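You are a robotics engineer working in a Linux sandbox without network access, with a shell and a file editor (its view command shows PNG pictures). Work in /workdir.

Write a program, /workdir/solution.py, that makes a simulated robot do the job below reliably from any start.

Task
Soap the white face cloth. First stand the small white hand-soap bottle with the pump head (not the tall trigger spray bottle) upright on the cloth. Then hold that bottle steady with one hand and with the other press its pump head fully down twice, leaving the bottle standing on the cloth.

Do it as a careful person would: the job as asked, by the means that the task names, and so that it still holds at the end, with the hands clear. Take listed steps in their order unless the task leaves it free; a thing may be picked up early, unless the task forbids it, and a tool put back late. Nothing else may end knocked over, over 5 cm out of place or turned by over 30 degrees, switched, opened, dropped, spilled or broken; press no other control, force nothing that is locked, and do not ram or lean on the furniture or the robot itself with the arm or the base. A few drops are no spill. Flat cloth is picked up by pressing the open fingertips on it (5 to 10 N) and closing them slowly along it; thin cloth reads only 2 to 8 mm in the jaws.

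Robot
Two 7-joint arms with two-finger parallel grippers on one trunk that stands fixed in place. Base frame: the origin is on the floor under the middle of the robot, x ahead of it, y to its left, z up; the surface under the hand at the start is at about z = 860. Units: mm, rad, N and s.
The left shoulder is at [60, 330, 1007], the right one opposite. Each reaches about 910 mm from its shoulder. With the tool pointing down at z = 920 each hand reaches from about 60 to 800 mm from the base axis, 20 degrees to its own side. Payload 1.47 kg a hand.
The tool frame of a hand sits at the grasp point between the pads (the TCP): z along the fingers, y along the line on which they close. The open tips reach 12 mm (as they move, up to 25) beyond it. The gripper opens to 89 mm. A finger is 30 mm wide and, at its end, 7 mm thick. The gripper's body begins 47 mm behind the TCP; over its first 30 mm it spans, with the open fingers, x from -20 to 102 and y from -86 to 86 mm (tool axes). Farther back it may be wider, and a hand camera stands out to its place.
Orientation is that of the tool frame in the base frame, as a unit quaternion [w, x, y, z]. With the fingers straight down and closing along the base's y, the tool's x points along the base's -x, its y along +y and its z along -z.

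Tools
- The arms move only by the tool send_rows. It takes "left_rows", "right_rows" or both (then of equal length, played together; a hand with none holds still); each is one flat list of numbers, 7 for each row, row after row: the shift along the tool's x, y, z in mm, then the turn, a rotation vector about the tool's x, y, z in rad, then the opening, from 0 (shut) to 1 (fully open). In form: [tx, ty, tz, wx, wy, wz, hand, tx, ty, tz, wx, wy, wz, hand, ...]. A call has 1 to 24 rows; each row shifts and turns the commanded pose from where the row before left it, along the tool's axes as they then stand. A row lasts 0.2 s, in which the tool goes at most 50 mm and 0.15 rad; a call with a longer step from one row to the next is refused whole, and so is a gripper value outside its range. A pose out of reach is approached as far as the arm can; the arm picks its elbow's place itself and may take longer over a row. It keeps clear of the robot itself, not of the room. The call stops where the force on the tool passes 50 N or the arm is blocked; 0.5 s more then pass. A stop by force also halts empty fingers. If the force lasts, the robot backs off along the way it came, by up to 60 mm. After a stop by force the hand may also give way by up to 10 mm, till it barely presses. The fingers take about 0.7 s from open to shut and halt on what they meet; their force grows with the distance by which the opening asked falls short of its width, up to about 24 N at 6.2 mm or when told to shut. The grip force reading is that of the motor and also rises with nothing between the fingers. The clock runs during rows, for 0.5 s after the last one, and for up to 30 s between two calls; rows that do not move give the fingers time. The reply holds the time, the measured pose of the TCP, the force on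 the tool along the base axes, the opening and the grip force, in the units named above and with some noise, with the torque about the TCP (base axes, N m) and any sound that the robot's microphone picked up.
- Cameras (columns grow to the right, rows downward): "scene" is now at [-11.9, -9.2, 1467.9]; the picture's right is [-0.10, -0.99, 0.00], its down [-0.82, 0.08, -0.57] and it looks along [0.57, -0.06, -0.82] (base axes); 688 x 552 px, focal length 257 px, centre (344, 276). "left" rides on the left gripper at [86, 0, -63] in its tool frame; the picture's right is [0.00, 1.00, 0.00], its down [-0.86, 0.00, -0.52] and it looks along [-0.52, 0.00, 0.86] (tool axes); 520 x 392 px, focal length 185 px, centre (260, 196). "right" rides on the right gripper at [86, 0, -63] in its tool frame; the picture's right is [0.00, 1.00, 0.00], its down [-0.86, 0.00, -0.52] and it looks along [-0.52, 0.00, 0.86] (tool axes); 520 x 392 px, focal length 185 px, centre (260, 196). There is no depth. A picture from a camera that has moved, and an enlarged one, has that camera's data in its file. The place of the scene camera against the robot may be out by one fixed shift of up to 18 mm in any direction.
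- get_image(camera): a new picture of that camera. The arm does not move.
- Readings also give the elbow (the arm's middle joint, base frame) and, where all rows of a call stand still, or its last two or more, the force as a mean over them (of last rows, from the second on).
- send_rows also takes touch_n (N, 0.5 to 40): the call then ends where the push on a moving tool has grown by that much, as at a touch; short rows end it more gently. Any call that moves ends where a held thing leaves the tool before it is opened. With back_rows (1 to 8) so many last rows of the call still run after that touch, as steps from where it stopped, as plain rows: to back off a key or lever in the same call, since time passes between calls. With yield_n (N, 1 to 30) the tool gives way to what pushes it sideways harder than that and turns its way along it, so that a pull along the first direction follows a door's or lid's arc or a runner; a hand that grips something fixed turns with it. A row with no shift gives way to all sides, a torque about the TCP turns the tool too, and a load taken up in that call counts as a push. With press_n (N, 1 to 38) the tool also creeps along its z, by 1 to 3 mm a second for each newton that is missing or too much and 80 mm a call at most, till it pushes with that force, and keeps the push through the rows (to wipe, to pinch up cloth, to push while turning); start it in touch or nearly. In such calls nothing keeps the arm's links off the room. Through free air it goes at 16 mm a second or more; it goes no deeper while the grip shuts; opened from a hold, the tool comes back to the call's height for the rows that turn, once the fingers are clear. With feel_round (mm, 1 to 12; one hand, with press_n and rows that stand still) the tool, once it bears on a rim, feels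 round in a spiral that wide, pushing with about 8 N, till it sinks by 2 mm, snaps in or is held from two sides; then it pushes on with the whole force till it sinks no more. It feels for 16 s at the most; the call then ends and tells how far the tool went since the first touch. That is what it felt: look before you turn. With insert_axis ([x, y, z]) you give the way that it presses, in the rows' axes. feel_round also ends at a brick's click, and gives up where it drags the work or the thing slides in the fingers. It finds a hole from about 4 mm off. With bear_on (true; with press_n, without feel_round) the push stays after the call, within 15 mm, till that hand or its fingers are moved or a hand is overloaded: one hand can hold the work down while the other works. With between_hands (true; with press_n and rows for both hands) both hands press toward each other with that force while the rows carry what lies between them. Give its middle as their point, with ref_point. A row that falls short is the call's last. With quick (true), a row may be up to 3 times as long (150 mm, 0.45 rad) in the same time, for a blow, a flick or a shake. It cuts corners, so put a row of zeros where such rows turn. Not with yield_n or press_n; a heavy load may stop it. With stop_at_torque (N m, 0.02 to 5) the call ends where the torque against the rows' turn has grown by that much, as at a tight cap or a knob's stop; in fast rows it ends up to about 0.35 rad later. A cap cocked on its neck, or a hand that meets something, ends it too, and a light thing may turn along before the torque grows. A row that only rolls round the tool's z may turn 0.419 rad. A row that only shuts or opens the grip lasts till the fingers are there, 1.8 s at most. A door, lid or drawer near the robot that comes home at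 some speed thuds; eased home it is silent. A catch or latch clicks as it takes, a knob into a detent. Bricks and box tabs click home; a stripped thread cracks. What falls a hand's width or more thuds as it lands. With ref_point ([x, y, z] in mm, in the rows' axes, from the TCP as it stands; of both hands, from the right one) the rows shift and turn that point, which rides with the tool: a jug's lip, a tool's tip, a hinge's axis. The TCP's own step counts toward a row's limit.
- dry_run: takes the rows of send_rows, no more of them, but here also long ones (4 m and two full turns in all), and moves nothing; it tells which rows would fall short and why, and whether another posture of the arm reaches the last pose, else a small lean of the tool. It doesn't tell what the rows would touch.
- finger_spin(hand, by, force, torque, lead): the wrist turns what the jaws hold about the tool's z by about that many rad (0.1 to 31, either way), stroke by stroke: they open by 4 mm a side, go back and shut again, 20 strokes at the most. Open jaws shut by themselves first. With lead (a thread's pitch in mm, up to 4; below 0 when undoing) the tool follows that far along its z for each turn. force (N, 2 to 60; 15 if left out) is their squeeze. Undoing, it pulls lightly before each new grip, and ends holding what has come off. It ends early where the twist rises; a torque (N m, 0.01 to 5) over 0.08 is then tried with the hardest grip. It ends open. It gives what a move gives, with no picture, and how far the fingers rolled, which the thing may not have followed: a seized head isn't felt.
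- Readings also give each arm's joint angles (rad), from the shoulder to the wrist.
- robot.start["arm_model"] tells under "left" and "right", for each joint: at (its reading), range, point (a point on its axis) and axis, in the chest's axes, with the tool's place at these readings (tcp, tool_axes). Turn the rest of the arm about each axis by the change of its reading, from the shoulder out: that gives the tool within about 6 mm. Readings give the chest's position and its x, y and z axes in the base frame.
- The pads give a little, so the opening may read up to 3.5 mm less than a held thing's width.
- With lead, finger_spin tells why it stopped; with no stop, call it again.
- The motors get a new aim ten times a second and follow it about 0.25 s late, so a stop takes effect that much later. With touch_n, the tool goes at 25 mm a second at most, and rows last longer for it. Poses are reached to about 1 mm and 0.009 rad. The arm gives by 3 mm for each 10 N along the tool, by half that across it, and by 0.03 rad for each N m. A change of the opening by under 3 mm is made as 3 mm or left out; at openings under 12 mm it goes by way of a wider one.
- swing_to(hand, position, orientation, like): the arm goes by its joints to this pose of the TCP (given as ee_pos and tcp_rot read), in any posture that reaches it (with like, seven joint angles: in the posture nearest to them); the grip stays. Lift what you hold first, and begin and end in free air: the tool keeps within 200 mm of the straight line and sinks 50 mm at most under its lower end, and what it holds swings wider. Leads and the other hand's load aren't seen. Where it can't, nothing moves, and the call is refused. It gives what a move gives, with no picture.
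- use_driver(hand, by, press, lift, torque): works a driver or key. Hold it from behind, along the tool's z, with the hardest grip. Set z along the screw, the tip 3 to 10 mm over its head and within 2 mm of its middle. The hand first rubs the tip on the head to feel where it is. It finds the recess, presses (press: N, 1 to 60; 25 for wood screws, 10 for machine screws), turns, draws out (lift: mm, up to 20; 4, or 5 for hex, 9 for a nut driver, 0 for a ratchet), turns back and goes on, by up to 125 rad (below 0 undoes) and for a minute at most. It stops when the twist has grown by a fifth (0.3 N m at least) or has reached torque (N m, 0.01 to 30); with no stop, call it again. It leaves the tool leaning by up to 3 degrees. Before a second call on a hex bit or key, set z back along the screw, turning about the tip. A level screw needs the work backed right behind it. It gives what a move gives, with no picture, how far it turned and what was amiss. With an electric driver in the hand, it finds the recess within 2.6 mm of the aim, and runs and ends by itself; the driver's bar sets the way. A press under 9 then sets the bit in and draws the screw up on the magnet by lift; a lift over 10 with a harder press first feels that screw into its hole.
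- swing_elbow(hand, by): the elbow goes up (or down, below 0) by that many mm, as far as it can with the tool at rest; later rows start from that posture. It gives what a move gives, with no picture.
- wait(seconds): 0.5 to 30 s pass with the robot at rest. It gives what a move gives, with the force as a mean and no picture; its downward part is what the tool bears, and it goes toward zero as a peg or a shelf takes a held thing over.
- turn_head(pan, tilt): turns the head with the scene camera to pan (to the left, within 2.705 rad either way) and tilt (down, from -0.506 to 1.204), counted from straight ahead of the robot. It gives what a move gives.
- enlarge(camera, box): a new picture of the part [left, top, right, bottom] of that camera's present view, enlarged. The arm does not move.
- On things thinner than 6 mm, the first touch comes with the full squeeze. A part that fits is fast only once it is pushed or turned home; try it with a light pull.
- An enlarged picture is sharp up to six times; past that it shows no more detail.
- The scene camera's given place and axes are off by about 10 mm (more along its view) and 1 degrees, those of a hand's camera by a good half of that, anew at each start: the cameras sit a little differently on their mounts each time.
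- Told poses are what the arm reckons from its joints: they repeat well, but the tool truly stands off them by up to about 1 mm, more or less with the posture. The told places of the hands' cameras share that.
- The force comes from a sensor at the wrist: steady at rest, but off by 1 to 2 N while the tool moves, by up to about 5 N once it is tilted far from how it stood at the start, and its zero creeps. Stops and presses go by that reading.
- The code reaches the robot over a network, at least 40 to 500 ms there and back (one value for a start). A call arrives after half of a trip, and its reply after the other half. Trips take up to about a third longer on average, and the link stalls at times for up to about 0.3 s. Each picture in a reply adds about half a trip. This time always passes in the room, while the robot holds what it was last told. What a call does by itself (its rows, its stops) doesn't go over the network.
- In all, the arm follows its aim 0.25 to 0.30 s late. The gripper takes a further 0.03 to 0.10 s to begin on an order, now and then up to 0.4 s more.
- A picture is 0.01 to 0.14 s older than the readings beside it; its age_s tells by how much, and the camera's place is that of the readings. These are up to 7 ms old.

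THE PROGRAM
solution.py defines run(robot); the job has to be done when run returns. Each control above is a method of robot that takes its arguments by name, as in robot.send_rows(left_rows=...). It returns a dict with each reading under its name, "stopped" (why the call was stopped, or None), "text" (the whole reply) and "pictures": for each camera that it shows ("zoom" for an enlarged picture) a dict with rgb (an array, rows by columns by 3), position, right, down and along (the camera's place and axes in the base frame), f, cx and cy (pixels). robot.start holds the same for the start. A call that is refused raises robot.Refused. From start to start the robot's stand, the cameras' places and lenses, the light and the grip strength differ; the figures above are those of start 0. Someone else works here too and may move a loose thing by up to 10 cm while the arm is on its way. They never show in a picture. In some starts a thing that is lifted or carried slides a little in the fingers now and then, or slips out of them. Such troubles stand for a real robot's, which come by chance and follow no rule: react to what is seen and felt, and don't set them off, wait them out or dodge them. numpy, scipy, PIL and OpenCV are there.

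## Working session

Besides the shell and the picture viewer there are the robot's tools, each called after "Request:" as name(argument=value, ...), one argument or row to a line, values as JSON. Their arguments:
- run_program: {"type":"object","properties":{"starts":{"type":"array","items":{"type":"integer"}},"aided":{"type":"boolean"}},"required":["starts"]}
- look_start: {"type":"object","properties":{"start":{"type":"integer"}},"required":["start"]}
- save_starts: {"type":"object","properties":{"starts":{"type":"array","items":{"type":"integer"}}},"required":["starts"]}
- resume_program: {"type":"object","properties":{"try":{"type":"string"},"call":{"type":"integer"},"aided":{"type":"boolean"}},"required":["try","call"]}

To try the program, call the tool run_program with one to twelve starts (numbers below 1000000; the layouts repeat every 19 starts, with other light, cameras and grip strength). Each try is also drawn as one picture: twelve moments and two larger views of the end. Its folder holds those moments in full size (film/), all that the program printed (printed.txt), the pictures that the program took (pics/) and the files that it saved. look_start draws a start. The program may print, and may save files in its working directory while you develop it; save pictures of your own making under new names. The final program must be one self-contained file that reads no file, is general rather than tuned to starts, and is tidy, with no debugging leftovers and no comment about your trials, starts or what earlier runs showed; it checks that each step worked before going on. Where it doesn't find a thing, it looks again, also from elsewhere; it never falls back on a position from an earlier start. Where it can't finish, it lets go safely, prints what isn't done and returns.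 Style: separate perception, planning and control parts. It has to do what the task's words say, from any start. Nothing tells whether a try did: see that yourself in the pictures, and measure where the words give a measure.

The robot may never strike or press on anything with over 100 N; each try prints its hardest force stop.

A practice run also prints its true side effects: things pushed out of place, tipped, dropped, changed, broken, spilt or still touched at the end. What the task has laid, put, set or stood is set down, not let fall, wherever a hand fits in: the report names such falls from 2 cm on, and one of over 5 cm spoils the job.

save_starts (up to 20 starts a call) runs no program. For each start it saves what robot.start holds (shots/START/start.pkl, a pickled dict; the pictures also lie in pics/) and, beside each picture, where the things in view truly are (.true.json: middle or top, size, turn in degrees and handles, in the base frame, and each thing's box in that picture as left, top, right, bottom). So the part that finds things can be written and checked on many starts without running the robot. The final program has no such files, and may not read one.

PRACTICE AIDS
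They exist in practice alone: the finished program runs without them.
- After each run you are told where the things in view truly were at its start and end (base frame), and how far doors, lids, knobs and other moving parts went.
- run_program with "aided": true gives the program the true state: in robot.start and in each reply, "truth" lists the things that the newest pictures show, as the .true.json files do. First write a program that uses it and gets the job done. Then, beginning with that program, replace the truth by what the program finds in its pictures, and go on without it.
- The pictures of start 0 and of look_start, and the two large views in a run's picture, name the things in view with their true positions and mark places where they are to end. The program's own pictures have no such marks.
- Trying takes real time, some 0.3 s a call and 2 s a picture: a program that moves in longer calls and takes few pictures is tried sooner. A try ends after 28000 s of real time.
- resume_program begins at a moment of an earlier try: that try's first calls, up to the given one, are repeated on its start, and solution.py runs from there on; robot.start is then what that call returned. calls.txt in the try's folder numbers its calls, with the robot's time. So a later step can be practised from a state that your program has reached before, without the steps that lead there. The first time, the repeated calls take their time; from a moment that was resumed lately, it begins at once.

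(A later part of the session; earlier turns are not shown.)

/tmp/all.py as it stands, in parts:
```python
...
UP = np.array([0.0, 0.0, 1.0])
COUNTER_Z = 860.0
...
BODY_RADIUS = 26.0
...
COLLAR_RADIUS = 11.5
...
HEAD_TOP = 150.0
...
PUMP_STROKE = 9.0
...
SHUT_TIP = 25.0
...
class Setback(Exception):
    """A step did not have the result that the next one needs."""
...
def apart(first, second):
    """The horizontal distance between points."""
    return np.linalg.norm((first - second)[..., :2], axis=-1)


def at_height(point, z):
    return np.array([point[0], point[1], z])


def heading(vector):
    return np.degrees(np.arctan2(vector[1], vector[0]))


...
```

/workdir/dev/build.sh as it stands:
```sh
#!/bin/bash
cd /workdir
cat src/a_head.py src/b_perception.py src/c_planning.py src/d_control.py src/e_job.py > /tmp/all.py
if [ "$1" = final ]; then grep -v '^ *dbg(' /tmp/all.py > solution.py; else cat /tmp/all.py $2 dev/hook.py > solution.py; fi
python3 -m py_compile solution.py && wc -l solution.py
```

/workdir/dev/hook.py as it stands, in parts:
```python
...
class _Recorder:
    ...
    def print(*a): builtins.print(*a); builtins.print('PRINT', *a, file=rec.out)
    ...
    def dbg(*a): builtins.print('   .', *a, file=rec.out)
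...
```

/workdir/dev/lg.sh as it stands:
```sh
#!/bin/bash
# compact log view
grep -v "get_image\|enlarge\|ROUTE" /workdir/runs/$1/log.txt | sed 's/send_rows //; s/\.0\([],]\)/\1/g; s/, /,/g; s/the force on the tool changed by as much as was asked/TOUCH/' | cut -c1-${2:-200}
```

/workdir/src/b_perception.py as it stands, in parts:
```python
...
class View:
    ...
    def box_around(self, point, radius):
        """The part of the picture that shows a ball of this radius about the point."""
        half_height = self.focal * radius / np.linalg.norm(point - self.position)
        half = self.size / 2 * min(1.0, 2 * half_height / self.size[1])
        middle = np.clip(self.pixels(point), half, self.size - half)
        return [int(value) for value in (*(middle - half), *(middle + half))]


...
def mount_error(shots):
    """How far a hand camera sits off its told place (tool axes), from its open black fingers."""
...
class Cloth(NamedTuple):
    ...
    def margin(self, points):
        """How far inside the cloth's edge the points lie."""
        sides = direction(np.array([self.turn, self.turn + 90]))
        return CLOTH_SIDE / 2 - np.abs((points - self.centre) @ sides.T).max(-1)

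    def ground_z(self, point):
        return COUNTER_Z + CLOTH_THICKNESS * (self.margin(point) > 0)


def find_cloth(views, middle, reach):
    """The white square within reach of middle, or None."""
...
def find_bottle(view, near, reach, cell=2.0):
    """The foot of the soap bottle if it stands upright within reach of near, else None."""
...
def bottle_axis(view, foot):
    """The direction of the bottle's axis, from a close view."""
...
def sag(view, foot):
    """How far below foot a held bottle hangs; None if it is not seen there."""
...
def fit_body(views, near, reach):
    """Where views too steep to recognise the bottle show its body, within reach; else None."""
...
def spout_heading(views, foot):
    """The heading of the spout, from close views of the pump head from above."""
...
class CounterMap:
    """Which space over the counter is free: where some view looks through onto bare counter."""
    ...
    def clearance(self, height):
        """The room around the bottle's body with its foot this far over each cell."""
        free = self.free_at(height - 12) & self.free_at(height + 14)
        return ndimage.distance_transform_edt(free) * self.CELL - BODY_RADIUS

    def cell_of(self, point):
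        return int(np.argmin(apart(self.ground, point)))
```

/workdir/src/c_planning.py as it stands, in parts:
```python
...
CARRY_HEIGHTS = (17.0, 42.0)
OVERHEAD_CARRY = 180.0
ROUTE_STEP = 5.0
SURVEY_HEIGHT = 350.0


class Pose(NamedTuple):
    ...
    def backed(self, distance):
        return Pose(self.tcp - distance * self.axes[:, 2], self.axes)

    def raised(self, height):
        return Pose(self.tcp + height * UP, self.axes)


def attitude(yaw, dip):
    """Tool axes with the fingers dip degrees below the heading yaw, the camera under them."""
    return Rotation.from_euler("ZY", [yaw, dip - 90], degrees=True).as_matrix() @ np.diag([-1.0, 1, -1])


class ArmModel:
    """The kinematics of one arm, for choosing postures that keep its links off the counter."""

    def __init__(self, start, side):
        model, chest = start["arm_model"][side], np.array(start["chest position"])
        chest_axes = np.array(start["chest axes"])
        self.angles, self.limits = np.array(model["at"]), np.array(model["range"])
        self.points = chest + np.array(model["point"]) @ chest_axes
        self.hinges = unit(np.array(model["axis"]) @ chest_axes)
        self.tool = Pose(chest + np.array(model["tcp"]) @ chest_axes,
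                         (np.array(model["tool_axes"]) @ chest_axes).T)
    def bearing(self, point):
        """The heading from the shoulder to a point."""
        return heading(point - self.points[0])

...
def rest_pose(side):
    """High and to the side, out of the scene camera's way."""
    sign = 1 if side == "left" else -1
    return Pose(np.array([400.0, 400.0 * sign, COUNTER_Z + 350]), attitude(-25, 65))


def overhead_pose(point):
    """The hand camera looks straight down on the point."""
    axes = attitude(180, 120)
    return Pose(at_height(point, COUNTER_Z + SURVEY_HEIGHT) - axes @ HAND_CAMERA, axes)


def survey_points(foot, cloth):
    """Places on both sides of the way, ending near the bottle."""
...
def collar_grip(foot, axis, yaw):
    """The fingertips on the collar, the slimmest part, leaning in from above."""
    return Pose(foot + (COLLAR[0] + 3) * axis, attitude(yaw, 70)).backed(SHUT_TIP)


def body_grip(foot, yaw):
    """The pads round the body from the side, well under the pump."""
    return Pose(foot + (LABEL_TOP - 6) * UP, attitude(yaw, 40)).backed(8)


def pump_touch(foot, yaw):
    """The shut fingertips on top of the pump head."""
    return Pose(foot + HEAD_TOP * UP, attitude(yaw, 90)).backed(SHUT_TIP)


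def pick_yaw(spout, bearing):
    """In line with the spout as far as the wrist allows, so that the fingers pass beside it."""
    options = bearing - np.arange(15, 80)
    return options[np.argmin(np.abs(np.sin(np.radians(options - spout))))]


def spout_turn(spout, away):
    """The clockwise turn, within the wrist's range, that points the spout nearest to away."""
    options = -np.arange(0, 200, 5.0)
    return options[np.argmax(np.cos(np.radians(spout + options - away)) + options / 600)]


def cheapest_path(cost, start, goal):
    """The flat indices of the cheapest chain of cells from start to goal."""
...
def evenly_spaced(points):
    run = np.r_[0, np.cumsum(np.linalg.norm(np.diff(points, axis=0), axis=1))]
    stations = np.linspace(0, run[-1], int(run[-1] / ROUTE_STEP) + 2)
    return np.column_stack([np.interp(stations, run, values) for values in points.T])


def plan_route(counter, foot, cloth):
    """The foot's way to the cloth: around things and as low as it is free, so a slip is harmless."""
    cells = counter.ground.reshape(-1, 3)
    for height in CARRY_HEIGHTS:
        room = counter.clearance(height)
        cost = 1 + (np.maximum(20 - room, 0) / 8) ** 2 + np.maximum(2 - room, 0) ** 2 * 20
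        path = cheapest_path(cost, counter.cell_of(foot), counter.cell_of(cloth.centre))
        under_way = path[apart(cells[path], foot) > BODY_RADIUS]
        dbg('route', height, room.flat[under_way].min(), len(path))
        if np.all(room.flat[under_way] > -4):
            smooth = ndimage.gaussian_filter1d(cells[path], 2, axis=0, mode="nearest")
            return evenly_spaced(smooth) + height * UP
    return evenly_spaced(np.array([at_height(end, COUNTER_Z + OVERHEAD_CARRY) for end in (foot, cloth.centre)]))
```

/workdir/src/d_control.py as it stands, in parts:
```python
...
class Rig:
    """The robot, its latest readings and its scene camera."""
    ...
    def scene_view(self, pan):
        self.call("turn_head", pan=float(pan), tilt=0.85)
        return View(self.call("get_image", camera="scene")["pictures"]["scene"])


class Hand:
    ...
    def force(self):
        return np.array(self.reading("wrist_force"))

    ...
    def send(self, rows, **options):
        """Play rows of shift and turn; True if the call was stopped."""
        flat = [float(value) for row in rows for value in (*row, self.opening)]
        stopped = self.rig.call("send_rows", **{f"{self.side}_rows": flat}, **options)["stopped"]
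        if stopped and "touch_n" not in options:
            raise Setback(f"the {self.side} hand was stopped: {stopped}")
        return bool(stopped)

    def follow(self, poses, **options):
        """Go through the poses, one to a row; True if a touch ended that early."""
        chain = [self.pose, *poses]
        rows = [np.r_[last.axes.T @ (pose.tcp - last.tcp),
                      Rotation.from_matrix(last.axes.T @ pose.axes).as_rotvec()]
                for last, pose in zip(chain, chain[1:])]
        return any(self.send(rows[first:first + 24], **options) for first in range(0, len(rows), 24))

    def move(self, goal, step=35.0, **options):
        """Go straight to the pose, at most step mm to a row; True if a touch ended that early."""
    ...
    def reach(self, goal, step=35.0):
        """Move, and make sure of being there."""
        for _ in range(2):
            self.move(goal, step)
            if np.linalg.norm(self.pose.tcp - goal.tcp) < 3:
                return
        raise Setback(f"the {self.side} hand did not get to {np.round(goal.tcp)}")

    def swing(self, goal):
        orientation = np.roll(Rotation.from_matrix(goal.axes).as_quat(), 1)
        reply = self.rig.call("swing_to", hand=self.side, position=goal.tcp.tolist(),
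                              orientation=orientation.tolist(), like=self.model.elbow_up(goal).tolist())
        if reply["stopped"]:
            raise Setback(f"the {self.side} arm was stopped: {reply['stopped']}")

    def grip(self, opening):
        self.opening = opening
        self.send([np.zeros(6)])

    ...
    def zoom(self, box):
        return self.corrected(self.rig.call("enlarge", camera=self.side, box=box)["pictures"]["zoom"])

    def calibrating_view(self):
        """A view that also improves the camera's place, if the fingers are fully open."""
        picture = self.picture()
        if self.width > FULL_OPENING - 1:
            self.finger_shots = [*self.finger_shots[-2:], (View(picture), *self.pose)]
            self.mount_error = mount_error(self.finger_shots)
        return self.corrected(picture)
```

View /workdir/start0/pics/000_scene.png

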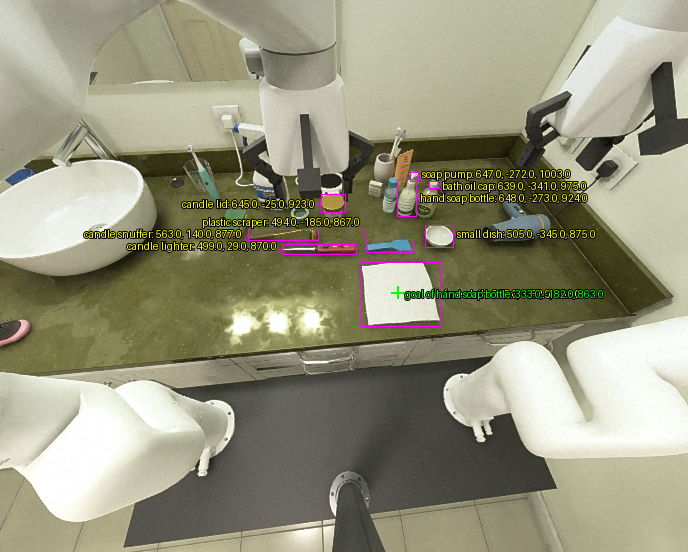

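```bash
cd /workdir && cat > src/e_job.py <<'E'
# ------------------------------------------------------------------------------- the job

ATTEMPTS = 6
PRESSES = 2
PRESS_FORCE = 20.0
PICK_OPENING = 0.55
MOST_REGRIPS = 25
LEG_ROWS = 10
SEARCH_REACH = 130.0
OVERHEAD_BOX = [120, 55, 400, 266]


class Job:
    """The steps of the job. The right hand carries and presses, the left one holds."""

    def __init__(self, robot):
        self.rig = Rig(robot)
        self.worker, self.holder = self.rig.right, self.rig.left
        self.cloth = self.foot = None
        self.hang = None            # the bottle's foot in the worker's frame while it is carried
        self.resting_sag = 0.0
        self.holder_close = False
        self.placed = False
        self.presses = 0

    def attempt(self):
        self.rest()
        self.look_around()
        self.placed = self.cloth.margin(self.foot) > BODY_RADIUS + 10
        if not self.placed:
            self.bring_bottle()
        if self.presses < PRESSES:
            self.hold_bottle()
            while self.presses < PRESSES:
                self.press_pump()
            self.raise_worker()
            self.withdraw_holder()
            self.confirm_placed(self.holder.view())
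        self.rest()

    def unfinished(self):
        steps = [] if self.placed else ["standing the soap bottle on the cloth"]
        if self.presses < PRESSES:
            steps.append(f"{PRESSES - self.presses} of the {PRESSES} presses of the pump")
        return steps or ["drawing the hands clear"]

    def rest(self):
        for hand in (self.holder, self.worker):
            hand.swing(rest_pose(hand.side))
            hand.grip(1.0)
            hand.calibrating_view()

    # Looking

    def search_views(self):
        """The scene camera turned three ways, then each hand's camera over its side."""
        for pan in (-0.2, 0.5, -0.8):
            yield self.rig.scene_view(pan)
        for hand, places in ((self.worker, (-400, -100)), (self.holder, (300, 100))):
            for y in places:
                hand.swing(Pose(np.array([480.0, y, COUNTER_Z + 320]), attitude(-40, 80)))
                view = hand.view()
                hand.swing(rest_pose(hand.side))
                yield view

    def look_around(self):
        middle = np.array([500.0, 0.0, COUNTER_Z])
        cloth = foot = None
        for view in self.search_views():
            cloth = cloth or find_cloth([view], middle, 650)
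            if foot is None:
                foot = find_bottle(view, middle, 650, cell=4.0)
            if cloth and foot is not None:
                self.cloth, self.foot = cloth, foot
                return
        raise Setback("the cloth is not in sight" if cloth is None else "no upright soap bottle is in sight")

    def locate(self, view):
        """Update the bottle's place from a hand's view; returns how far off it was."""
        foot = find_bottle(view, at_height(self.foot, self.cloth.ground_z(self.foot)), SEARCH_REACH)
        if foot is None:
            raise Setback("the soap bottle does not stand where it was expected")
        change, self.foot = apart(foot, self.foot), foot
        return change

    def locate_cloth(self, views):
        self.cloth = find_cloth(views, self.cloth.centre, SEARCH_REACH) or self.cloth

    def confirm_placed(self, view):
        self.placed = False
        change = self.locate(view)
        if self.cloth.margin(self.foot) < BODY_RADIUS:
            raise Setback("the bottle does not stand on the cloth")
        self.placed = True
        return change

    def survey(self):
        """Look at the bottle and down on its way; returns the route and the spout's heading."""
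        hand = self.worker
        lookout = collar_grip(self.foot, UP, hand.model.bearing(self.foot) - 30).backed(150)
        hand.swing(lookout.raised(60))
        hand.move(lookout)
        self.locate(hand.calibrating_view())
        head = self.foot + (HEAD_TOP - 10) * UP
        close_ups, views = [hand.close_up(head, 40)], []
        for point in survey_points(self.foot, self.cloth):
            hand.move(overhead_pose(point))
            views.append(hand.zoom(OVERHEAD_BOX))
            if apart(point, self.foot) < 125:
                close_ups.append(hand.close_up(head, 40))
        hand.move(lookout)

        self.locate_cloth(views)
        mapped = fit_body(views, self.foot, 20)
        if mapped is None or self.locate(hand.calibrating_view()) > 8:
            raise Setback("the bottle was moved while the way was looked at")
        route = plan_route(CounterMap(views, mapped, self.cloth), mapped, self.cloth)
        dbg('MAPPED', mapped.tolist(), self.foot.tolist(), self.cloth.centre.tolist(), self.cloth.turn, hand.mount_error.tolist())
        return route._replace(offsets=route.offsets), spout_heading(close_ups, self.foot)

    # Bringing the bottle

    def bring_bottle(self):
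        route, spout = self.survey()
        yaw, surveyed = pick_yaw(spout, self.worker.model.bearing(self.foot)), self.foot
        self.close_in(yaw)
        if apart(self.foot, surveyed) > 10:
            raise Setback("the bottle was moved after the way was looked at")
        self.take()
        stations = [Station(self.foot + offset, yaw, bare) for offset, bare in zip(*route)]
        dbg('ROUTE', self.foot.tolist(), np.round([s.foot for s in stations], 1).tolist())
        goal = stations[-1].foot
        turn = spout_turn(spout, self.hold_yaw(goal))
        stations += [Station(goal, yaw + angle, True) for angle in np.linspace(0, turn, int(abs(turn) / 6) + 1)[1:]]
        self.carry(stations)
        self.set_down()
        self.raise_worker()

    def close_in(self, yaw):
        """Bring the open fingers around the collar, looking again on the way."""
        hand = self.worker
        hand.opening = PICK_OPENING
        for _ in range(3):
            hand.reach(collar_grip(self.foot, UP, yaw).backed(65), step=20)
            view = hand.view()
            if self.locate(view) > 10:
                continue
            hand.reach(collar_grip(self.foot, bottle_axis(view, self.foot), yaw), step=12)
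            if self.locate(hand.view()) < 4:
                return
            hand.move(hand.pose.backed(65), step=20)
        raise Setback("the bottle does not stay in its place")

    def take(self):
        hand = self.worker
        hand.grip(0.0)
        if abs(hand.width - 2 * COLLAR_RADIUS) > 5:
            raise Setback("the fingers did not close on the collar")
        view = hand.view()
        seen = find_bottle(view, self.foot, 16)
        self.foot = self.foot if seen is None else seen
        self.hang = hand.pose.axes.T @ (self.foot - hand.pose.tcp)
        self.resting_sag = sag(view, self.foot) or 0.0

    def carrying(self, foot, yaw):
        axes = attitude(yaw, GRIP_DIP)
        return Pose(foot - axes @ self.hang, axes)

    def carried_foot(self):
        tcp, axes = self.worker.pose
        return tcp + axes @ self.hang

    def hangs_true(self):
        drop = sag(self.worker.view(), self.carried_foot())
        return drop is not None and abs(drop - self.resting_sag) < 5

    def lift(self, station):
        self.worker.move(self.carrying(at_height(self.foot, station.foot[2]), station.yaw), step=8)

    def carry(self, stations):
        """Take the bottle through the stations in short legs; regrip it when it slides."""
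        hand = self.worker
        regrips = stalls = 0
        self.lift(stations[0])
        while len(stations) > 1:
            if stations[0].bare and not self.hangs_true():
                regrips += 1
                if regrips > MOST_REGRIPS:
                    raise Setback("the bottle keeps slipping")
                self.set_down()
                self.close_in(stations[0].yaw)
                self.take()
                self.lift(stations[0])
                continue
            poses = [self.carrying(station.foot, station.yaw) for station in stations[:LEG_ROWS + 1]]
            hand.follow(poses[1:], touch_n=1.5)
            done = int(np.argmin([hand.pose.distance_to(pose) for pose in poses]))
            stalls = 0 if done else stalls + 1
            if stalls > 4:
                raise Setback("something is in the bottle's way")
            stations = stations[done:]

    def set_down(self):
        """Lower the carried bottle until it stands, then open the fingers."""
        if self.hang is None:
            return
        hand = self.worker
        self.foot, self.hang = self.carried_foot(), None
        try:
            hand.move(hand.pose.raised(COUNTER_Z - 6 - self.foot[2]), step=2, touch_n=2.5)
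        finally:
            hand.grip(PICK_OPENING)

    # Holding and pressing

    def hold_yaw(self, foot):
        return self.holder.model.bearing(foot) + 28

    def hold_bottle(self):
        hand, yaw = self.holder, self.hold_yaw(self.foot)
        waiting = pump_touch(self.foot, yaw - 180).raised(110)
        if apart(self.worker.pose.tcp, waiting.tcp) > 60:
            self.worker.swing(waiting)
        self.worker.opening = 0.0
        self.worker.move(waiting)
        hand.swing(body_grip(self.foot, yaw).backed(130).raised(30))
        self.locate_cloth([hand.view(), self.worker.view()])
        self.holder_close = True
        for _ in range(3):
            hand.reach(body_grip(self.foot, yaw).backed(75), step=20)
            if self.confirm_placed(hand.calibrating_view()) < 12:
                break
        else:
            raise Setback("the bottle does not stay in its place")
        hand.reach(body_grip(self.foot, yaw), step=12)
        hand.grip(0.0)
        self.check_hold()

    def check_hold(self):
        if abs(self.holder.width - 2 * BODY_RADIUS) > 6:
            raise Setback("the holding hand is not closed on the bottle")

    def press_pump(self):
        """One stroke: find the head by touch, push it to its stop and let it come back."""
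        hand = self.worker
        top = pump_touch(self.foot, self.hold_yaw(self.foot) - 180)
        hand.reach(top.raised(12), step=15)
        unloaded = hand.force[2]
        if not hand.move(top.raised(-6), step=1.0, touch_n=1.5):
            raise Setback("the fingers missed the pump head")
        touched = hand.pose.tcp[2]
        hand.advance(PUMP_STROKE + 5)
        while hand.force[2] - unloaded < PRESS_FORCE and touched - hand.pose.tcp[2] < 2 * PUMP_STROKE:
            hand.advance(2.5)
        travel, push = touched - hand.pose.tcp[2], hand.force[2] - unloaded
        dbg('press', touched - top.tcp[2], travel, push)
        hand.move(top.raised(20), step=8)
        if push < PRESS_FORCE or travel < PUMP_STROKE - 2:
            raise Setback("the pump head did not go down to its stop")
        self.check_hold()
        self.presses += 1

    # Letting go

    def raise_worker(self):
        pose = self.worker.pose
        self.worker.move(pose.raised(max(0.0, COUNTER_Z + 280 - pose.tcp[2])), step=20)

    def withdraw_holder(self):
        if self.holder_close:
            self.holder_close = False
            self.holder.grip(1.0)
            self.holder.move(self.holder.pose.backed(110), step=15)

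    def let_go(self):
        """Put down what is held and draw both hands clear, as far as that can be done."""
        for step in (self.set_down, self.raise_worker, self.withdraw_holder):
            try:
                step()
            except Setback as setback:
                print(f"While letting go: {setback}.")


def run(robot):
    job = Job(robot)
    for _ in range(ATTEMPTS):
        try:
            job.attempt()
            return
        except Setback as setback:
            print(f"Setback: {setback}.")
            job.let_go()
    print("Not done: " + "; ".join(job.unfinished()) + ".")
E
python3 - <<'E'
import re
p='/workdir/src/e_job.py'; s=open(p).read()
s=s.replace("return route._replace(offsets=route.offsets), spout","return route, spout")
open(p,'w').write(s)
p='/workdir/src/c_planning.py'; s=open(p).read()
s=s.replace("SURVEY_HEIGHT = 350.0\n","SURVEY_HEIGHT = 350.0\nGRIP_DIP = 70.0\n")
s=s.replace("attitude(yaw, 70)).backed(SHUT_TIP)","attitude(yaw, GRIP_DIP)).backed(SHUT_TIP)")
s=s.replace('''        return Pose(self.tcp + height * UP, self.axes)

''','''        return Pose(self.tcp + height * UP, self.axes)

    def distance_to(self, other):
        return np.linalg.norm(self.tcp - other.tcp) + 30 * np.linalg.norm(self.axes - other.axes)


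class Route(NamedTuple):
    """The way of the bottle's foot from where it stands, and where it could be put down."""
    offsets: np.ndarray
    bare: np.ndarray


class Station(NamedTuple):
    foot: np.ndarray
    yaw: float
    bare: bool

''')
i=s.index("def plan_route")
s=s[:i]+'''def lowest_way(counter, foot, goal):
    """Points around things and as low as there is room, so that a slip does no harm."""
    cells = counter.ground.reshape(-1, 3)
    for height in CARRY_HEIGHTS:
        room = counter.clearance(height)
        cost = 1 + (np.maximum(20 - room, 0) / 8) ** 2 + np.maximum(2 - room, 0) ** 2 * 20
        path = cheapest_path(cost, counter.cell_of(foot), counter.cell_of(goal))
        under_way = path[apart(cells[path], foot) > BODY_RADIUS]
        dbg('route', height, room.flat[under_way].min(), len(path))
        if np.all(room.flat[under_way] > LEAST_ROOM):
            return ndimage.gaussian_filter1d(cells[path], 2, axis=0, mode="nearest") + height * UP
    return np.array([at_height(end, COUNTER_Z + OVERHEAD_CARRY) for end in (foot, goal)])


def plan_route(counter, foot, cloth):
    points = evenly_spaced(lowest_way(counter, foot, cloth.centre))
    room = counter.clearance(CARRY_HEIGHTS[0]).flat[[counter.cell_of(point) for point in points]]
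    return Route(points - foot, (room > LEAST_ROOM - 2) | (apart(points, foot) < BODY_RADIUS + 2))


'''
s=s.replace("ROUTE_STEP = 5.0\n","LEAST_ROOM = -4.0\nROUTE_STEP = 5.0\n")
open(p,'w').write(s)
p='/workdir/src/d_control.py'; s=open(p).read()
s=s.replace('''    def swing(self, goal):''','''    def advance(self, distance):
        """Shift the aim slowly along the fingers, whatever they bear on."""
        count = int(np.ceil(distance / 2))
        self.send([(0, 0, distance / count, 0, 0, 0)] * count)

    def swing(self, goal):''')
s=s.replace('''    def calibrating_view(self):''','''    def close_up(self, point, radius):
        return self.zoom(self.view().box_around(point, radius))

    def calibrating_view(self):''')
open(p,'w').write(s)
E
dev/build.sh
```

```text
1012 solution.py
```

Request:
run_program(
  starts=[0,3,5],
  aided=true,
)

```text
start 0: the program ran to its end; ended at 219 s after 119 calls; force stops 0; side effects: none; picture: runs/010_start0/film.png
truly, at the start (base frame, mm): hand soap bottle middle [648.0, -273.0, 924.0], turned -117.0 degrees; face cloth middle [333.0, -182.0, 863.0], its own corners [[240.0, -85.0, 863.0], [234.0, -269.0, 864.0], [420.0, -276.0, 863.0], [425.0, -92.0, 863.0]], 100% lying open; soap pump middle [647.0, -272.0, 1003.0], slid to -0.0 (shut 0.0, open 9.0); lighter button middle [497.0, 9.0, 884.0], slid to -0.0 (shut 0.0, open 5.0); candle lighter middle [499.0, 29.0, 870.0], turned 86.0 degrees; bath oil cap middle [639.0, -341.0, 975.0], turned -125.0 degrees; small dish middle [505.0, -345.0, 875.0], turned -90.0 degrees; candle snuffer middle [563.0, 140.0, 877.0], turned 88.0 degrees; candle lid middle [645.0, -25.0, 923.0], turned -90.0 degrees; plastic scraper middle [494.0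, -185.0, 867.0], turned -86.0 degrees
truly, at the end (base frame, mm): hand soap bottle middle [346.0, -192.0, 928.0], turned 63.0 degrees; face cloth middle [333.0, -182.0, 863.0], its own corners [[240.0, -85.0, 863.0], [234.0, -269.0, 864.0], [420.0, -276.0, 863.0], [425.0, -92.0, 863.0]], 100% lying open; soap pump middle [348.0, -192.0, 1007.0], slid to -0.0 (shut 0.0, open 9.0); bath oil cap middle [639.0, -341.0, 975.0], turned -125.0 degrees; small dish middle [505.0, -345.0, 875.0], turned -90.0 degrees; bath oil bottle middle [639.0, -341.0, 919.0], turned -125.0 degrees; hair dryer middle [566.0, -589.0, 883.0], turned -90.0 degrees; mouthwash cap middle [665.0, -220.0, 970.0], turned -130.0 degrees; spray bottle trigger middle [735.0, 210.0, 1085.0], turned to -0.0 degrees (shut 0.0, open 20.0); sponge middle [630.0, 300.0, 876.0]; plastic scraper middle [494.0, -185.0, 867.0], turned -86.0 degrees; hair dryer plug middle [550.0, -788.0, 1053.0], turned 180.0 degrees; mouthwash bottle middle [665.0, -220.0, 918.0], turned -130.0 degrees; electric toothbrush middle [750.0, 375.0, 967.0], turned -90.0 degrees
truly, parts that move: soap pump slides from 0 (shut) to 9 (open) mm: -0 at the start, -0 to 9 on the way, -0 at the end; lighter button slides from 0 (shut) to 5 (open) mm: -0 at the start, -0 to -0 on the way, -0 at the end; spray bottle trigger turns from 0 (shut) to 20 (open) degrees: -0 at the start, -0 to -0 on the way, -0 at the end; floss lid turns from 0 (shut) to 120 (open) degrees: -0 at the start, -0 to -0 on the way, -0 at the end; cool shot button slides from 0 (shut) to 4 (open) mm: -0 at the start, -0 to -0 on the way, -0 at the end; hair dryer switch slides from 0 (shut) to 28 (open) mm: 0 at the start, 0 to 0 on the way, 0 at the end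; lighter safety slide slides from 0 (shut) to 10 (open) mm: 0 at the start, 0 to 0 on the way, 0 at the end; corner cabinet drawer slides from 0 (shut) to 615 (open) mm: 0 at the start, 0 to 0 on the way, 0 at the end
Setback: swing_to was refused: it found no way there; nothing moved.

start 3: the program ran to its end; ended at 185 s after 125 calls; force stops 0; side effects: none; picture: runs/010_start3/film.png
truly, at the start (base frame, mm): hand soap bottle middle [748.0, -372.0, 924.0], turned -117.0 degrees; face cloth middle [433.0, -282.0, 863.0], its own corners [[340.0, -185.0, 863.0], [334.0, -369.0, 864.0], [520.0, -376.0, 863.0], [525.0, -192.0, 863.0]], 100% lying open; soap pump middle [747.0, -372.0, 1003.0], slid to -0.0 (shut 0.0, open 9.0)
truly, at the end (base frame, mm): hand soap bottle middle [436.0, -286.0, 928.0], turned 55.0 degrees; face cloth middle [433.0, -282.0, 863.0], its own corners [[340.0, -185.0, 863.0], [334.0, -369.0, 864.0], [520.0, -376.0, 863.0], [525.0, -192.0, 863.0]], 100% lying open; soap pump middle [438.0, -287.0, 1007.0], slid to -0.0 (shut 0.0, open 9.0); small dish middle [605.0, -445.0, 875.0], turned -90.0 degrees; plastic scraper middle [594.0, -285.0, 867.0], turned -86.0 degrees; bath oil cap middle [739.0, -441.0, 975.0], turned -125.0 degrees; mouthwash cap middle [765.0, -320.0, 970.0], turned -130.0 degrees
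truly, parts that move: soap pump slides from 0 (shut) to 9 (open) mm: -0 at the start, -0 to 9 on the way, -0 at the end; floss lid turns from 0 (shut) to 120 (open) degrees: -0 at the start, -0 to -0 on the way, -0 at the end; cool shot button slides from 0 (shut) to 4 (open) mm: -0 at the start, -0 to -0 on the way, -0 at the end; hair dryer switch slides from 0 (shut) to 28 (open) mm: 0 at the start, 0 to 0 on the way, 0 at the end; top vanity drawer slides from 0 (shut) to 615 (open) mm: 0 at the start, 0 to 0 on the way, 0 at the end; lighter safety slide slides from 0 (shut) to 10 (open) mm: 0 at the start, 0 to 0 on the way, 0 at the end; lighter button slides from 0 (shut) to 5 (open) mm: -0 at the start, -0 to -0 on the way, -0 at the end; corner cabinet drawer slides from 0 (shut) to 615 (open) mm: 0 at the start, 0 to 0 on the way, 0 at the end

start 5: the program ran to its end; ended at 175 s after 103 calls; force stops 0; side effects: none; picture: runs/010_start5/film.png
truly, at the start (base frame, mm): hand soap bottle middle [698.0, -173.0, 924.0], turned -117.0 degrees; face cloth middle [383.0, -82.0, 863.0], its own corners [[290.0, 15.0, 863.0], [284.0, -169.0, 864.0], [470.0, -176.0, 863.0], [475.0, 8.0, 863.0]], 100% lying open; soap pump middle [697.0, -172.0, 1003.0], slid to -0.0 (shut 0.0, open 9.0); lighter button middle [547.0, 109.0, 884.0], slid to -0.0 (shut 0.0, open 5.0); candle lighter middle [549.0, 129.0, 870.0], turned 86.0 degrees; plastic scraper middle [544.0, -85.0, 867.0], turned -86.0 degrees; small dish middle [555.0, -245.0, 875.0], turned -90.0 degrees
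truly, at the end (base frame, mm): hand soap bottle middle [386.0, -81.0, 928.0], turned 72.0 degrees; face cloth middle [383.0, -82.0, 863.0], its own corners [[290.0, 15.0, 863.0], [284.0, -169.0, 864.0], [470.0, -176.0, 863.0], [475.0, 8.0, 863.0]], 100% lying open; soap pump middle [388.0, -81.0, 1007.0], slid to -0.0 (shut 0.0, open 9.0); hair dryer middle [616.0, -489.0, 883.0], turned -90.0 degrees; hair dryer plug middle [600.0, -688.0, 1053.0], turned 180.0 degrees; small dish middle [555.0, -245.0, 875.0], turned -90.0 degrees; bath oil cap middle [689.0, -241.0, 975.0], turned -125.0 degrees; spray bottle trigger middle [785.0, 310.0, 1085.0], turned to -0.0 degrees (shut 0.0, open 20.0); candle snuffer middle [613.0, 240.0, 877.0], turned 88.0 degrees; sponge middle [680.0, 400.0, 876.0]; bath oil bottle middle [689.0, -241.0, 919.0], turned -125.0 degrees
truly, parts that move: soap pump slides from 0 (shut) to 9 (open) mm: -0 at the start, -0 to 9 on the way, -0 at the end; lighter button slides from 0 (shut) to 5 (open) mm: -0 at the start, -0 to -0 on the way, -0 at the end; spray bottle trigger turns from 0 (shut) to 20 (open) degrees: -0 at the start, -0 to -0 on the way, -0 at the end; floss lid turns from 0 (shut) to 120 (open) degrees: -0 at the start, -0 to -0 on the way, -0 at the end; cool shot button slides from 0 (shut) to 4 (open) mm: -0 at the start, -0 to -0 on the way, -0 at the end; top vanity drawer slides from 0 (shut) to 615 (open) mm: 0 at the start, 0 to 0 on the way, 0 at the end; lighter safety slide slides from 0 (shut) to 10 (open) mm: 0 at the start, 0 to 0 on the way, 0 at the end; hair dryer switch slides from 0 (shut) to 28 (open) mm: 0 at the start, 0 to 0 on the way, 0 at the end
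```

```bash
cd /workdir && for s in 0 3 5; do echo == $s; grep "^   \.\|PRINT\|REFUSED" runs/010_start$s/log.txt | grep -v ROUTE | sed 's/\([0-9]\.[0-9][0-9]\)[0-9]*/\1/g; s/  */ /g; s/ 860\. 0\. 0\. //; s/^ \. //' | tr '\n' ';' | cut -c1-2600; echo; done; dev/lg.sh 010_start0 200 | grep -B6 -A4 REFUSED
```

```text
== 0
mount [ 5.6 -0.9 -10.5] 0.79;mount [ 4.8 4.1 -2.5] 0.80;cloth [ 341.6 -197.2 -2.7] 0.82;bottle [ 655.7 -288.] 0.62;mount [ 4.6 3.9 -2.6] 0.67;bottle [ 649.3 -275.8] 0.70;cloth [ 340.4 -181.7 -6.4] 0.62;body [ 644.3 -268.1] 0.57;mount [ 4.6 3.9 -2.6] 0.71;bottle [ 649.2 -275.6] 0.69;route 17.0 6.24 193;MAPPED [644.34, -268.05, 860.0] [649.20, -275.61, 860.0] [340.35, -181.69, 864.5] -6.42 [4.61, 3.93, -2.63];spout 150.0 0.78 0.62;bottle [ 648.8 -275.] 0.78;lean [2.5 0. ] 0.86;bottle [ 649.3 -274.3] 0.81;bottle [ 648.9 -274.6] 0.81;sag [0. 0.] 0.81;sag [ 0. -0.3] 0.81;sag [ 0.7 -0.8] 0.79;sag [0.8 0. ] 0.79;sag [0.5 0.7] 0.80;sag [0.5 0.3] 0.78;sag [ 0.2 -1. ] 0.77;sag [ 0.2 -1.3] 0.81;sag [-0.3 -0.8] 0.80;sag [-0.1 -1.3] 0.72;sag [ 0.3 -2.2] 0.74;sag [-0.2 -0.8] 0.66;sag [0.2 1.2] 0.55;sag [-0.5 -0.4] 0.51;sag [-0.2 -2.3] 0.46;sag [-0.2 -3.3] 0.46;REFUSED swing_to it found no way there; nothing moved;PRINT Setback: swing_to was refused: it found no way there; nothing moved.;mount [ 5.8 -0.9 -10.6] 0.78;mount [ 4.6 4.1 -2.4] 0.66;cloth [ 341.8 -198.4 -2.5] 0.76;bottle [ 353.7 -207.2] 0.44;cloth [ 337. -179.1 -2.9] 0.73;mount [ 5.5 -0.7 -10.3] 0.79;bottle [ 348. -192.4 864.5 0. 0. ] 0.80;mount [ 5.6 -0.7 -10.3] 0.81;bottle [ 346.6 -191.1 864.5 0. 0. ] 0.79;press -0.59 10.5 22.79;press -0.59 10.70 22.6;bottle [ 346.1 -190.1 864.5 0. 0. ] 0.82;mount [ 5.6 -0.9 -10.3] 0.79;mount [ 4.8 4.1 -2.1] 0.77;

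== 3
mount [-10.9 1.2 4.5] 0.88;mount [ 3.4 -3.6 -0.6] 0.82;cloth [ 449. -293. -2.1] 0.84;bottle [ 765.2 -379.7] 0.68;mount [ 3.5 -3.4 -0.3] 0.80;bottle [ 750. -372.1] 0.74;cloth [ 432.9 -284.2 -2.2] 0.61;body [ 746. -374.8] 0.68;mount [ 3.5 -3.6 -0.6] 0.79;bottle [ 750. -371.9] 0.74;route 17.0 4.0 196;MAPPED [746.00, -374.77, 860.0] [750.00, -371.91, 860.0] [432.86, -284.18, 864.5] -2.22 [3.53, -3.56, -0.56];spout 157.5 0.78 0.65;bottle [ 748.6 -372.2] 0.82;lean [-0.4 -0.6] 0.87;bottle [ 748.6 -372.2] 0.84;bottle [ 748.6 -372.8] 0.82;sag [0. 0.8] 0.83;sag [-0.4 8.5] 0.83;bottle [ 749.6 -372.8] 0.80;lean [ 0. -0.4] 0.85;bottle [ 749. -373.1] 0.83;bottle [ 749.2 -373.1] 0.83;sag [0. 0.] 0.83;sag [-0.5 0.3] 0.82;sag [0.5 6.8] 0.82;bottle [ 698.7 -365.8] 0.78;lean [-0.6 -0.4] 0.87;bottle [ 698.2 -366.2] 0.82;bottle [ 698. -365.8] 0.81;sag [0. 0.] 0.81;sag [0. 0.4] 0.81;sag [0.2 0.3] 0.80;sag [0.5 0.8] 0.80;sag [0.3 0.6] 0.80;sag [0.5 0. ] 0.81;sag [ 0.1 -0.2] 0.81;sag [0.5 0.3] 0.75;sag [0.2 0.3] 0.78;sag [0.9 0.3] 0.78;sag [ 0.8 -0.4] 0.69;sag [0.9 0. ] 0.60;sag [ 1.1 -0.7] 0.54;sag [1.3 1. ] 0.51;sag [1.5 2.3] 0.50;cloth [ 432. -284.5 -1.6] 0.79;mount [-11.7 0.8 4.9] 0.86;bottle [ 438.4 -286.6 864.5 0. 0. ] 0.76;press -1.20 11.0 22.9;press -1.70 10.5 23.0;bottle [ 438.7 -287.9 864.5 0. 0. ] 0.75;mount [-11.6 0.9 4.8] 0.85;mount [ 3.6 -3.4 -0.3] 0.79;

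== 5
mount [-2.3 -1.5 1.3] 0.85;mount [-10. 4.3 10.3] 0.90;cloth [395.5 -89.6 -3. ] 0.83;bottle [ 710.8 -179.7] 0.57;mount [-10. 4.5 9.3] 0.86;bottle [ 698.4 -171.1] 0.82;cloth [381.3 -83. -3.9] 0.64;body [ 696.4 -174.7] 0.71;mount [-10.2 4.5 9.4] 0.81;bottle [ 698.8 -171.1] 0.82;route 17.0 2.63 197;MAPPED [696.37, -174.66, 860.0] [698.76, -171.11, 860.0] [381.28, -83.03, 864.5] -3.87 [-10.16, 4.55, 9.45];spout 150.0 0.81 0.67;bottle [ 698.8 -171.6] 0.88;lean [ 0.6 -0.4] 0.91;bottle [ 698.9 -171.7] 0.85;bottle [ 699.6 -170.6] 0.85;sag [0. 0.4] 0.85;sag [0.2 1. ] 0.85;sag [0.4 1.3] 0.84;sag [0. 1.2] 0.83;sag [0.2 1.2] 0.83;sag [0. 0.] 0.82;sag [0.1 1.2] 0.80;sag [ 0.1 -0.3] 0.83;sag [0.4 0. ] 0.78;sag [0.6 0.3] 0.77;sag [0.3 1.4] 0.77;sag [0.8 0.2] 0.62;sag [ 0.6 -0.5] 0.54;sag [0.9 1.3] 0.53;sag [0.3 0.4] 0.47;sag [1.7 1.6] 0.52;cloth [383.2 -86.8 -2.2] 0.81;mount [-2.2 -1.7 1.2] 0.87;bottle [389.6 -82. 864.5 0. 0. ] 0.78;press -1.20 10.5 20.2;press -1.0 10.79 20.2;bottle [386. -81. 864.5 0. 0. ] 0.78;mount [-2.2 -1.7 1.1] 0.86;mount [-10. 4.5 9.6] 0.80;

   . sag [-0.2 -3.3] 0.46677207946777344
#68 t=117.9 carry<bring_bottle<<module> right p=[349.9,-193.2,1006.9] F=[0.1,-0.2,-1.8] w=23.7 | B=[345,-191,942] y=62.0 tilt=0
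#69 t=120.8 move<set_down<bring_bottle right p=[349.9,-193.3,992.9] F=[-0.2,-0.6,-0.4] w=23.7 ["stopped in row 10 (right hand): TOUCH; the commanded pose now lies on the row's line,as far along as the
#70 t=122.2 grip<set_down<bring_bottle right p=[350,-193.3,993] F=[-0.1,-0.5,0] w=49.1 | B=[345,-191,928] y=62.0 tilt=1
#71 t=124.8 move<raise_worker<bring_bottle right p=[350.9,-194.3,1140.2] F=[0.1,-0.8,-0.2] w=49.1 | B=[345,-191,928] y=62.0 tilt=1
#72 t=126.3 move<hold_bottle<<module> right p=[345,-188.4,1162.3] F=[0.2,0.3,-0.5] w=0.0 | B=[345,-191,928] y=62.0 tilt=1
REFUSED swing_to it found no way there; nothing moved
PRINT Setback: swing_to was refused: it found no way there; nothing moved.
#73 t=128.2 move<raise_worker<let_go right p=[344.6,-189.2,1162.3] F=[0.1,0.2,-0.1] w=0.0 | B=[345,-191,928] y=62.0 tilt=1
#74 t=129.4 swing_to swing<rest<<module> left p=[400,399.9,1210.1] F=[0.3,0.2,1.2] w=88.8 | B=[345,-191,928] y=62.0 tilt=1
#75 t=130.6 grip<rest<<module> left p=[400,399.9,1210.1] F=[0.3,0.3,0.8] w=88.8 | B=[345,-191,928] y=62.0 tilt=1
```

View /workdir/runs/010_start5/film.png

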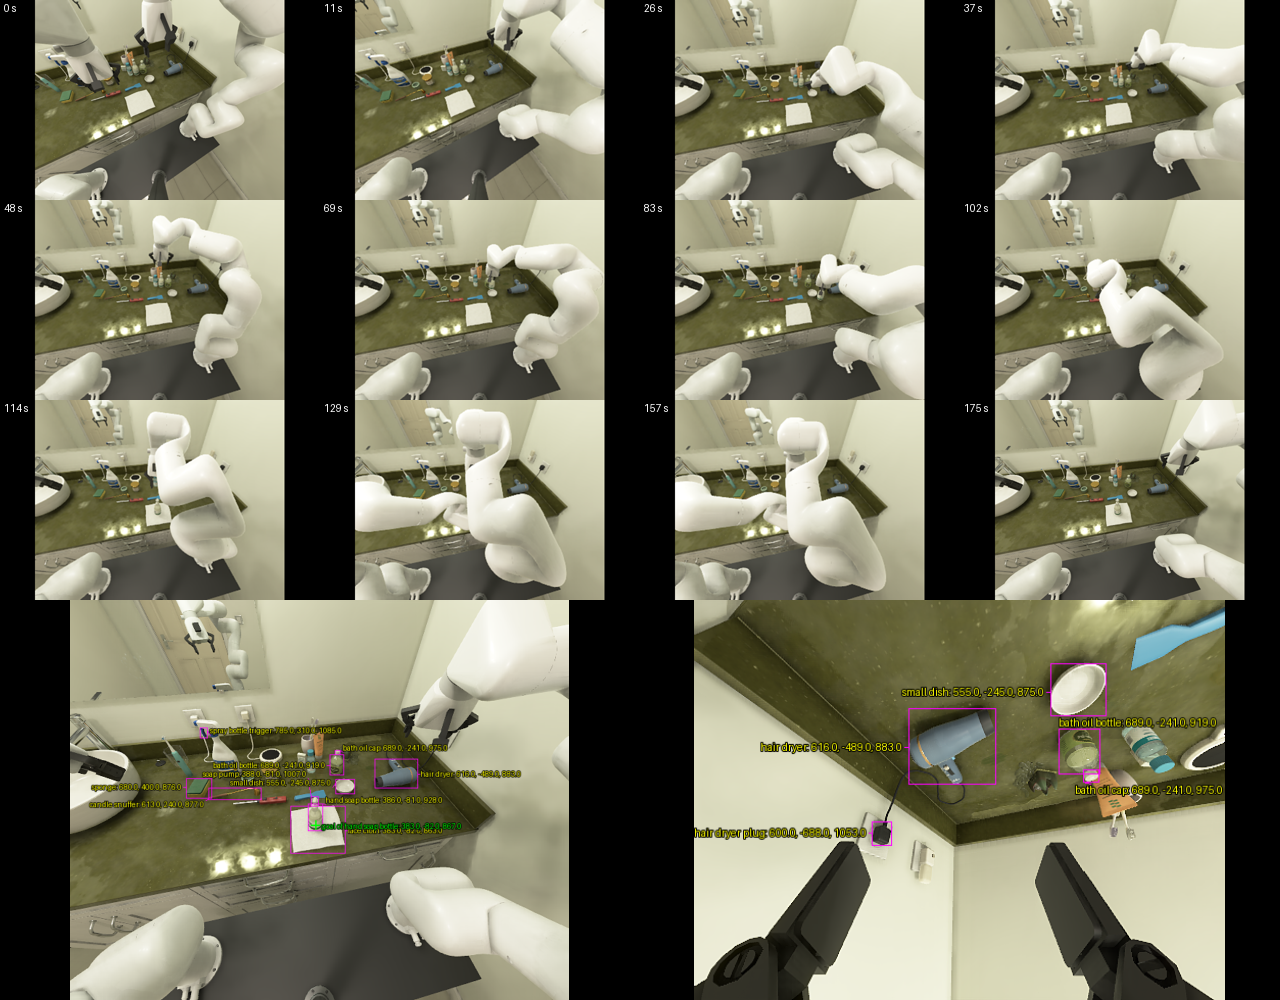

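```bash
cd /workdir && python3 - <<'E'
p='/workdir/src/e_job.py'; s=open(p).read()
old=s[s.index("        self.locate(hand.calibrating_view())\n        head ="):s.index("        mapped = fit_body")]
new='''        wide = [hand.calibrating_view()]
        self.locate(wide[0])
        head = self.foot + (HEAD_TOP - 10) * UP
        close_ups, views = [hand.zoom(wide[0].box_around(head, 40))], []
        for point in survey_points(self.foot, self.cloth):
            hand.move(overhead_pose(point))
            wide.append(hand.view())
            views.append(hand.zoom(OVERHEAD_BOX))
            if apart(point, self.foot) < 125:
                close_ups.append(hand.zoom(wide[-1].box_around(head, 40)))
        hand.move(lookout)

        self.locate_cloth(wide[1:])
'''
s=s.replace(old,new)
s=s.replace('''        waiting = pump_touch(self.foot, yaw - 180).raised(110)
        if apart(self.worker.pose.tcp, waiting.tcp) > 60:
            self.worker.swing(waiting)
        self.worker.opening = 0.0
        self.worker.move(waiting)
''','''        self.worker.swing(pump_touch(self.foot, yaw - 180).raised(110))
        self.worker.grip(0.0)
''')
open(p,'w').write(s)
p='/workdir/src/d_control.py'; s=open(p).read()
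s=s.replace('''    def close_up(self, point, radius):
        return self.zoom(self.view().box_around(point, radius))

''','')
open(p,'w').write(s)
E
cat > dev/br.sh <<'E'
#!/bin/bash
# brief: prints, refusals, tilt, moved, key scores
for d in /workdir/runs/$1_start*; do
python3 - $d <<'P'
import sys,re
d=sys.argv[1]; T=open(d+'/log.txt').read().split('\n')
def sc(k): return [float(l.split()[-1]) for l in T if l.startswith('   . '+k)]
f=lambda v:'%.2f'%min(v) if v else '-'
tilt=max([int(m) for l in T for m in re.findall(r'tilt=(\d+)',l)]+[0])
mv=[l[l.index('MOVED'):] for l in T if 'MOVED' in l]
print(d.split('/')[-1],'t',re.findall(r' t=([\d.]+)','\n'.join(T))[-1],'minscore bottle',f(sc('bottle')),'cloth',f(sc('cloth')),'body',f(sc('body')),'sag',f(sc('sag')),'mount',f(sc('mount')),'| grips',sum('grip<take' in l for l in T),'touch',sum('carry' in l and 'stopped' in l for l in T),'tilt',tilt,
 [re.sub(r'(\.\d)\d+',r'\1',l[5:]) for l in T if l.startswith(('   . route','   . press','   . spout'))],mv[-1:] or '',[l for l in T if l.startswith(('PRINT','Trace'))] or '')
P
done
E
chmod +x dev/br.sh; dev/build.sh
```

```text
1008 solution.py
```

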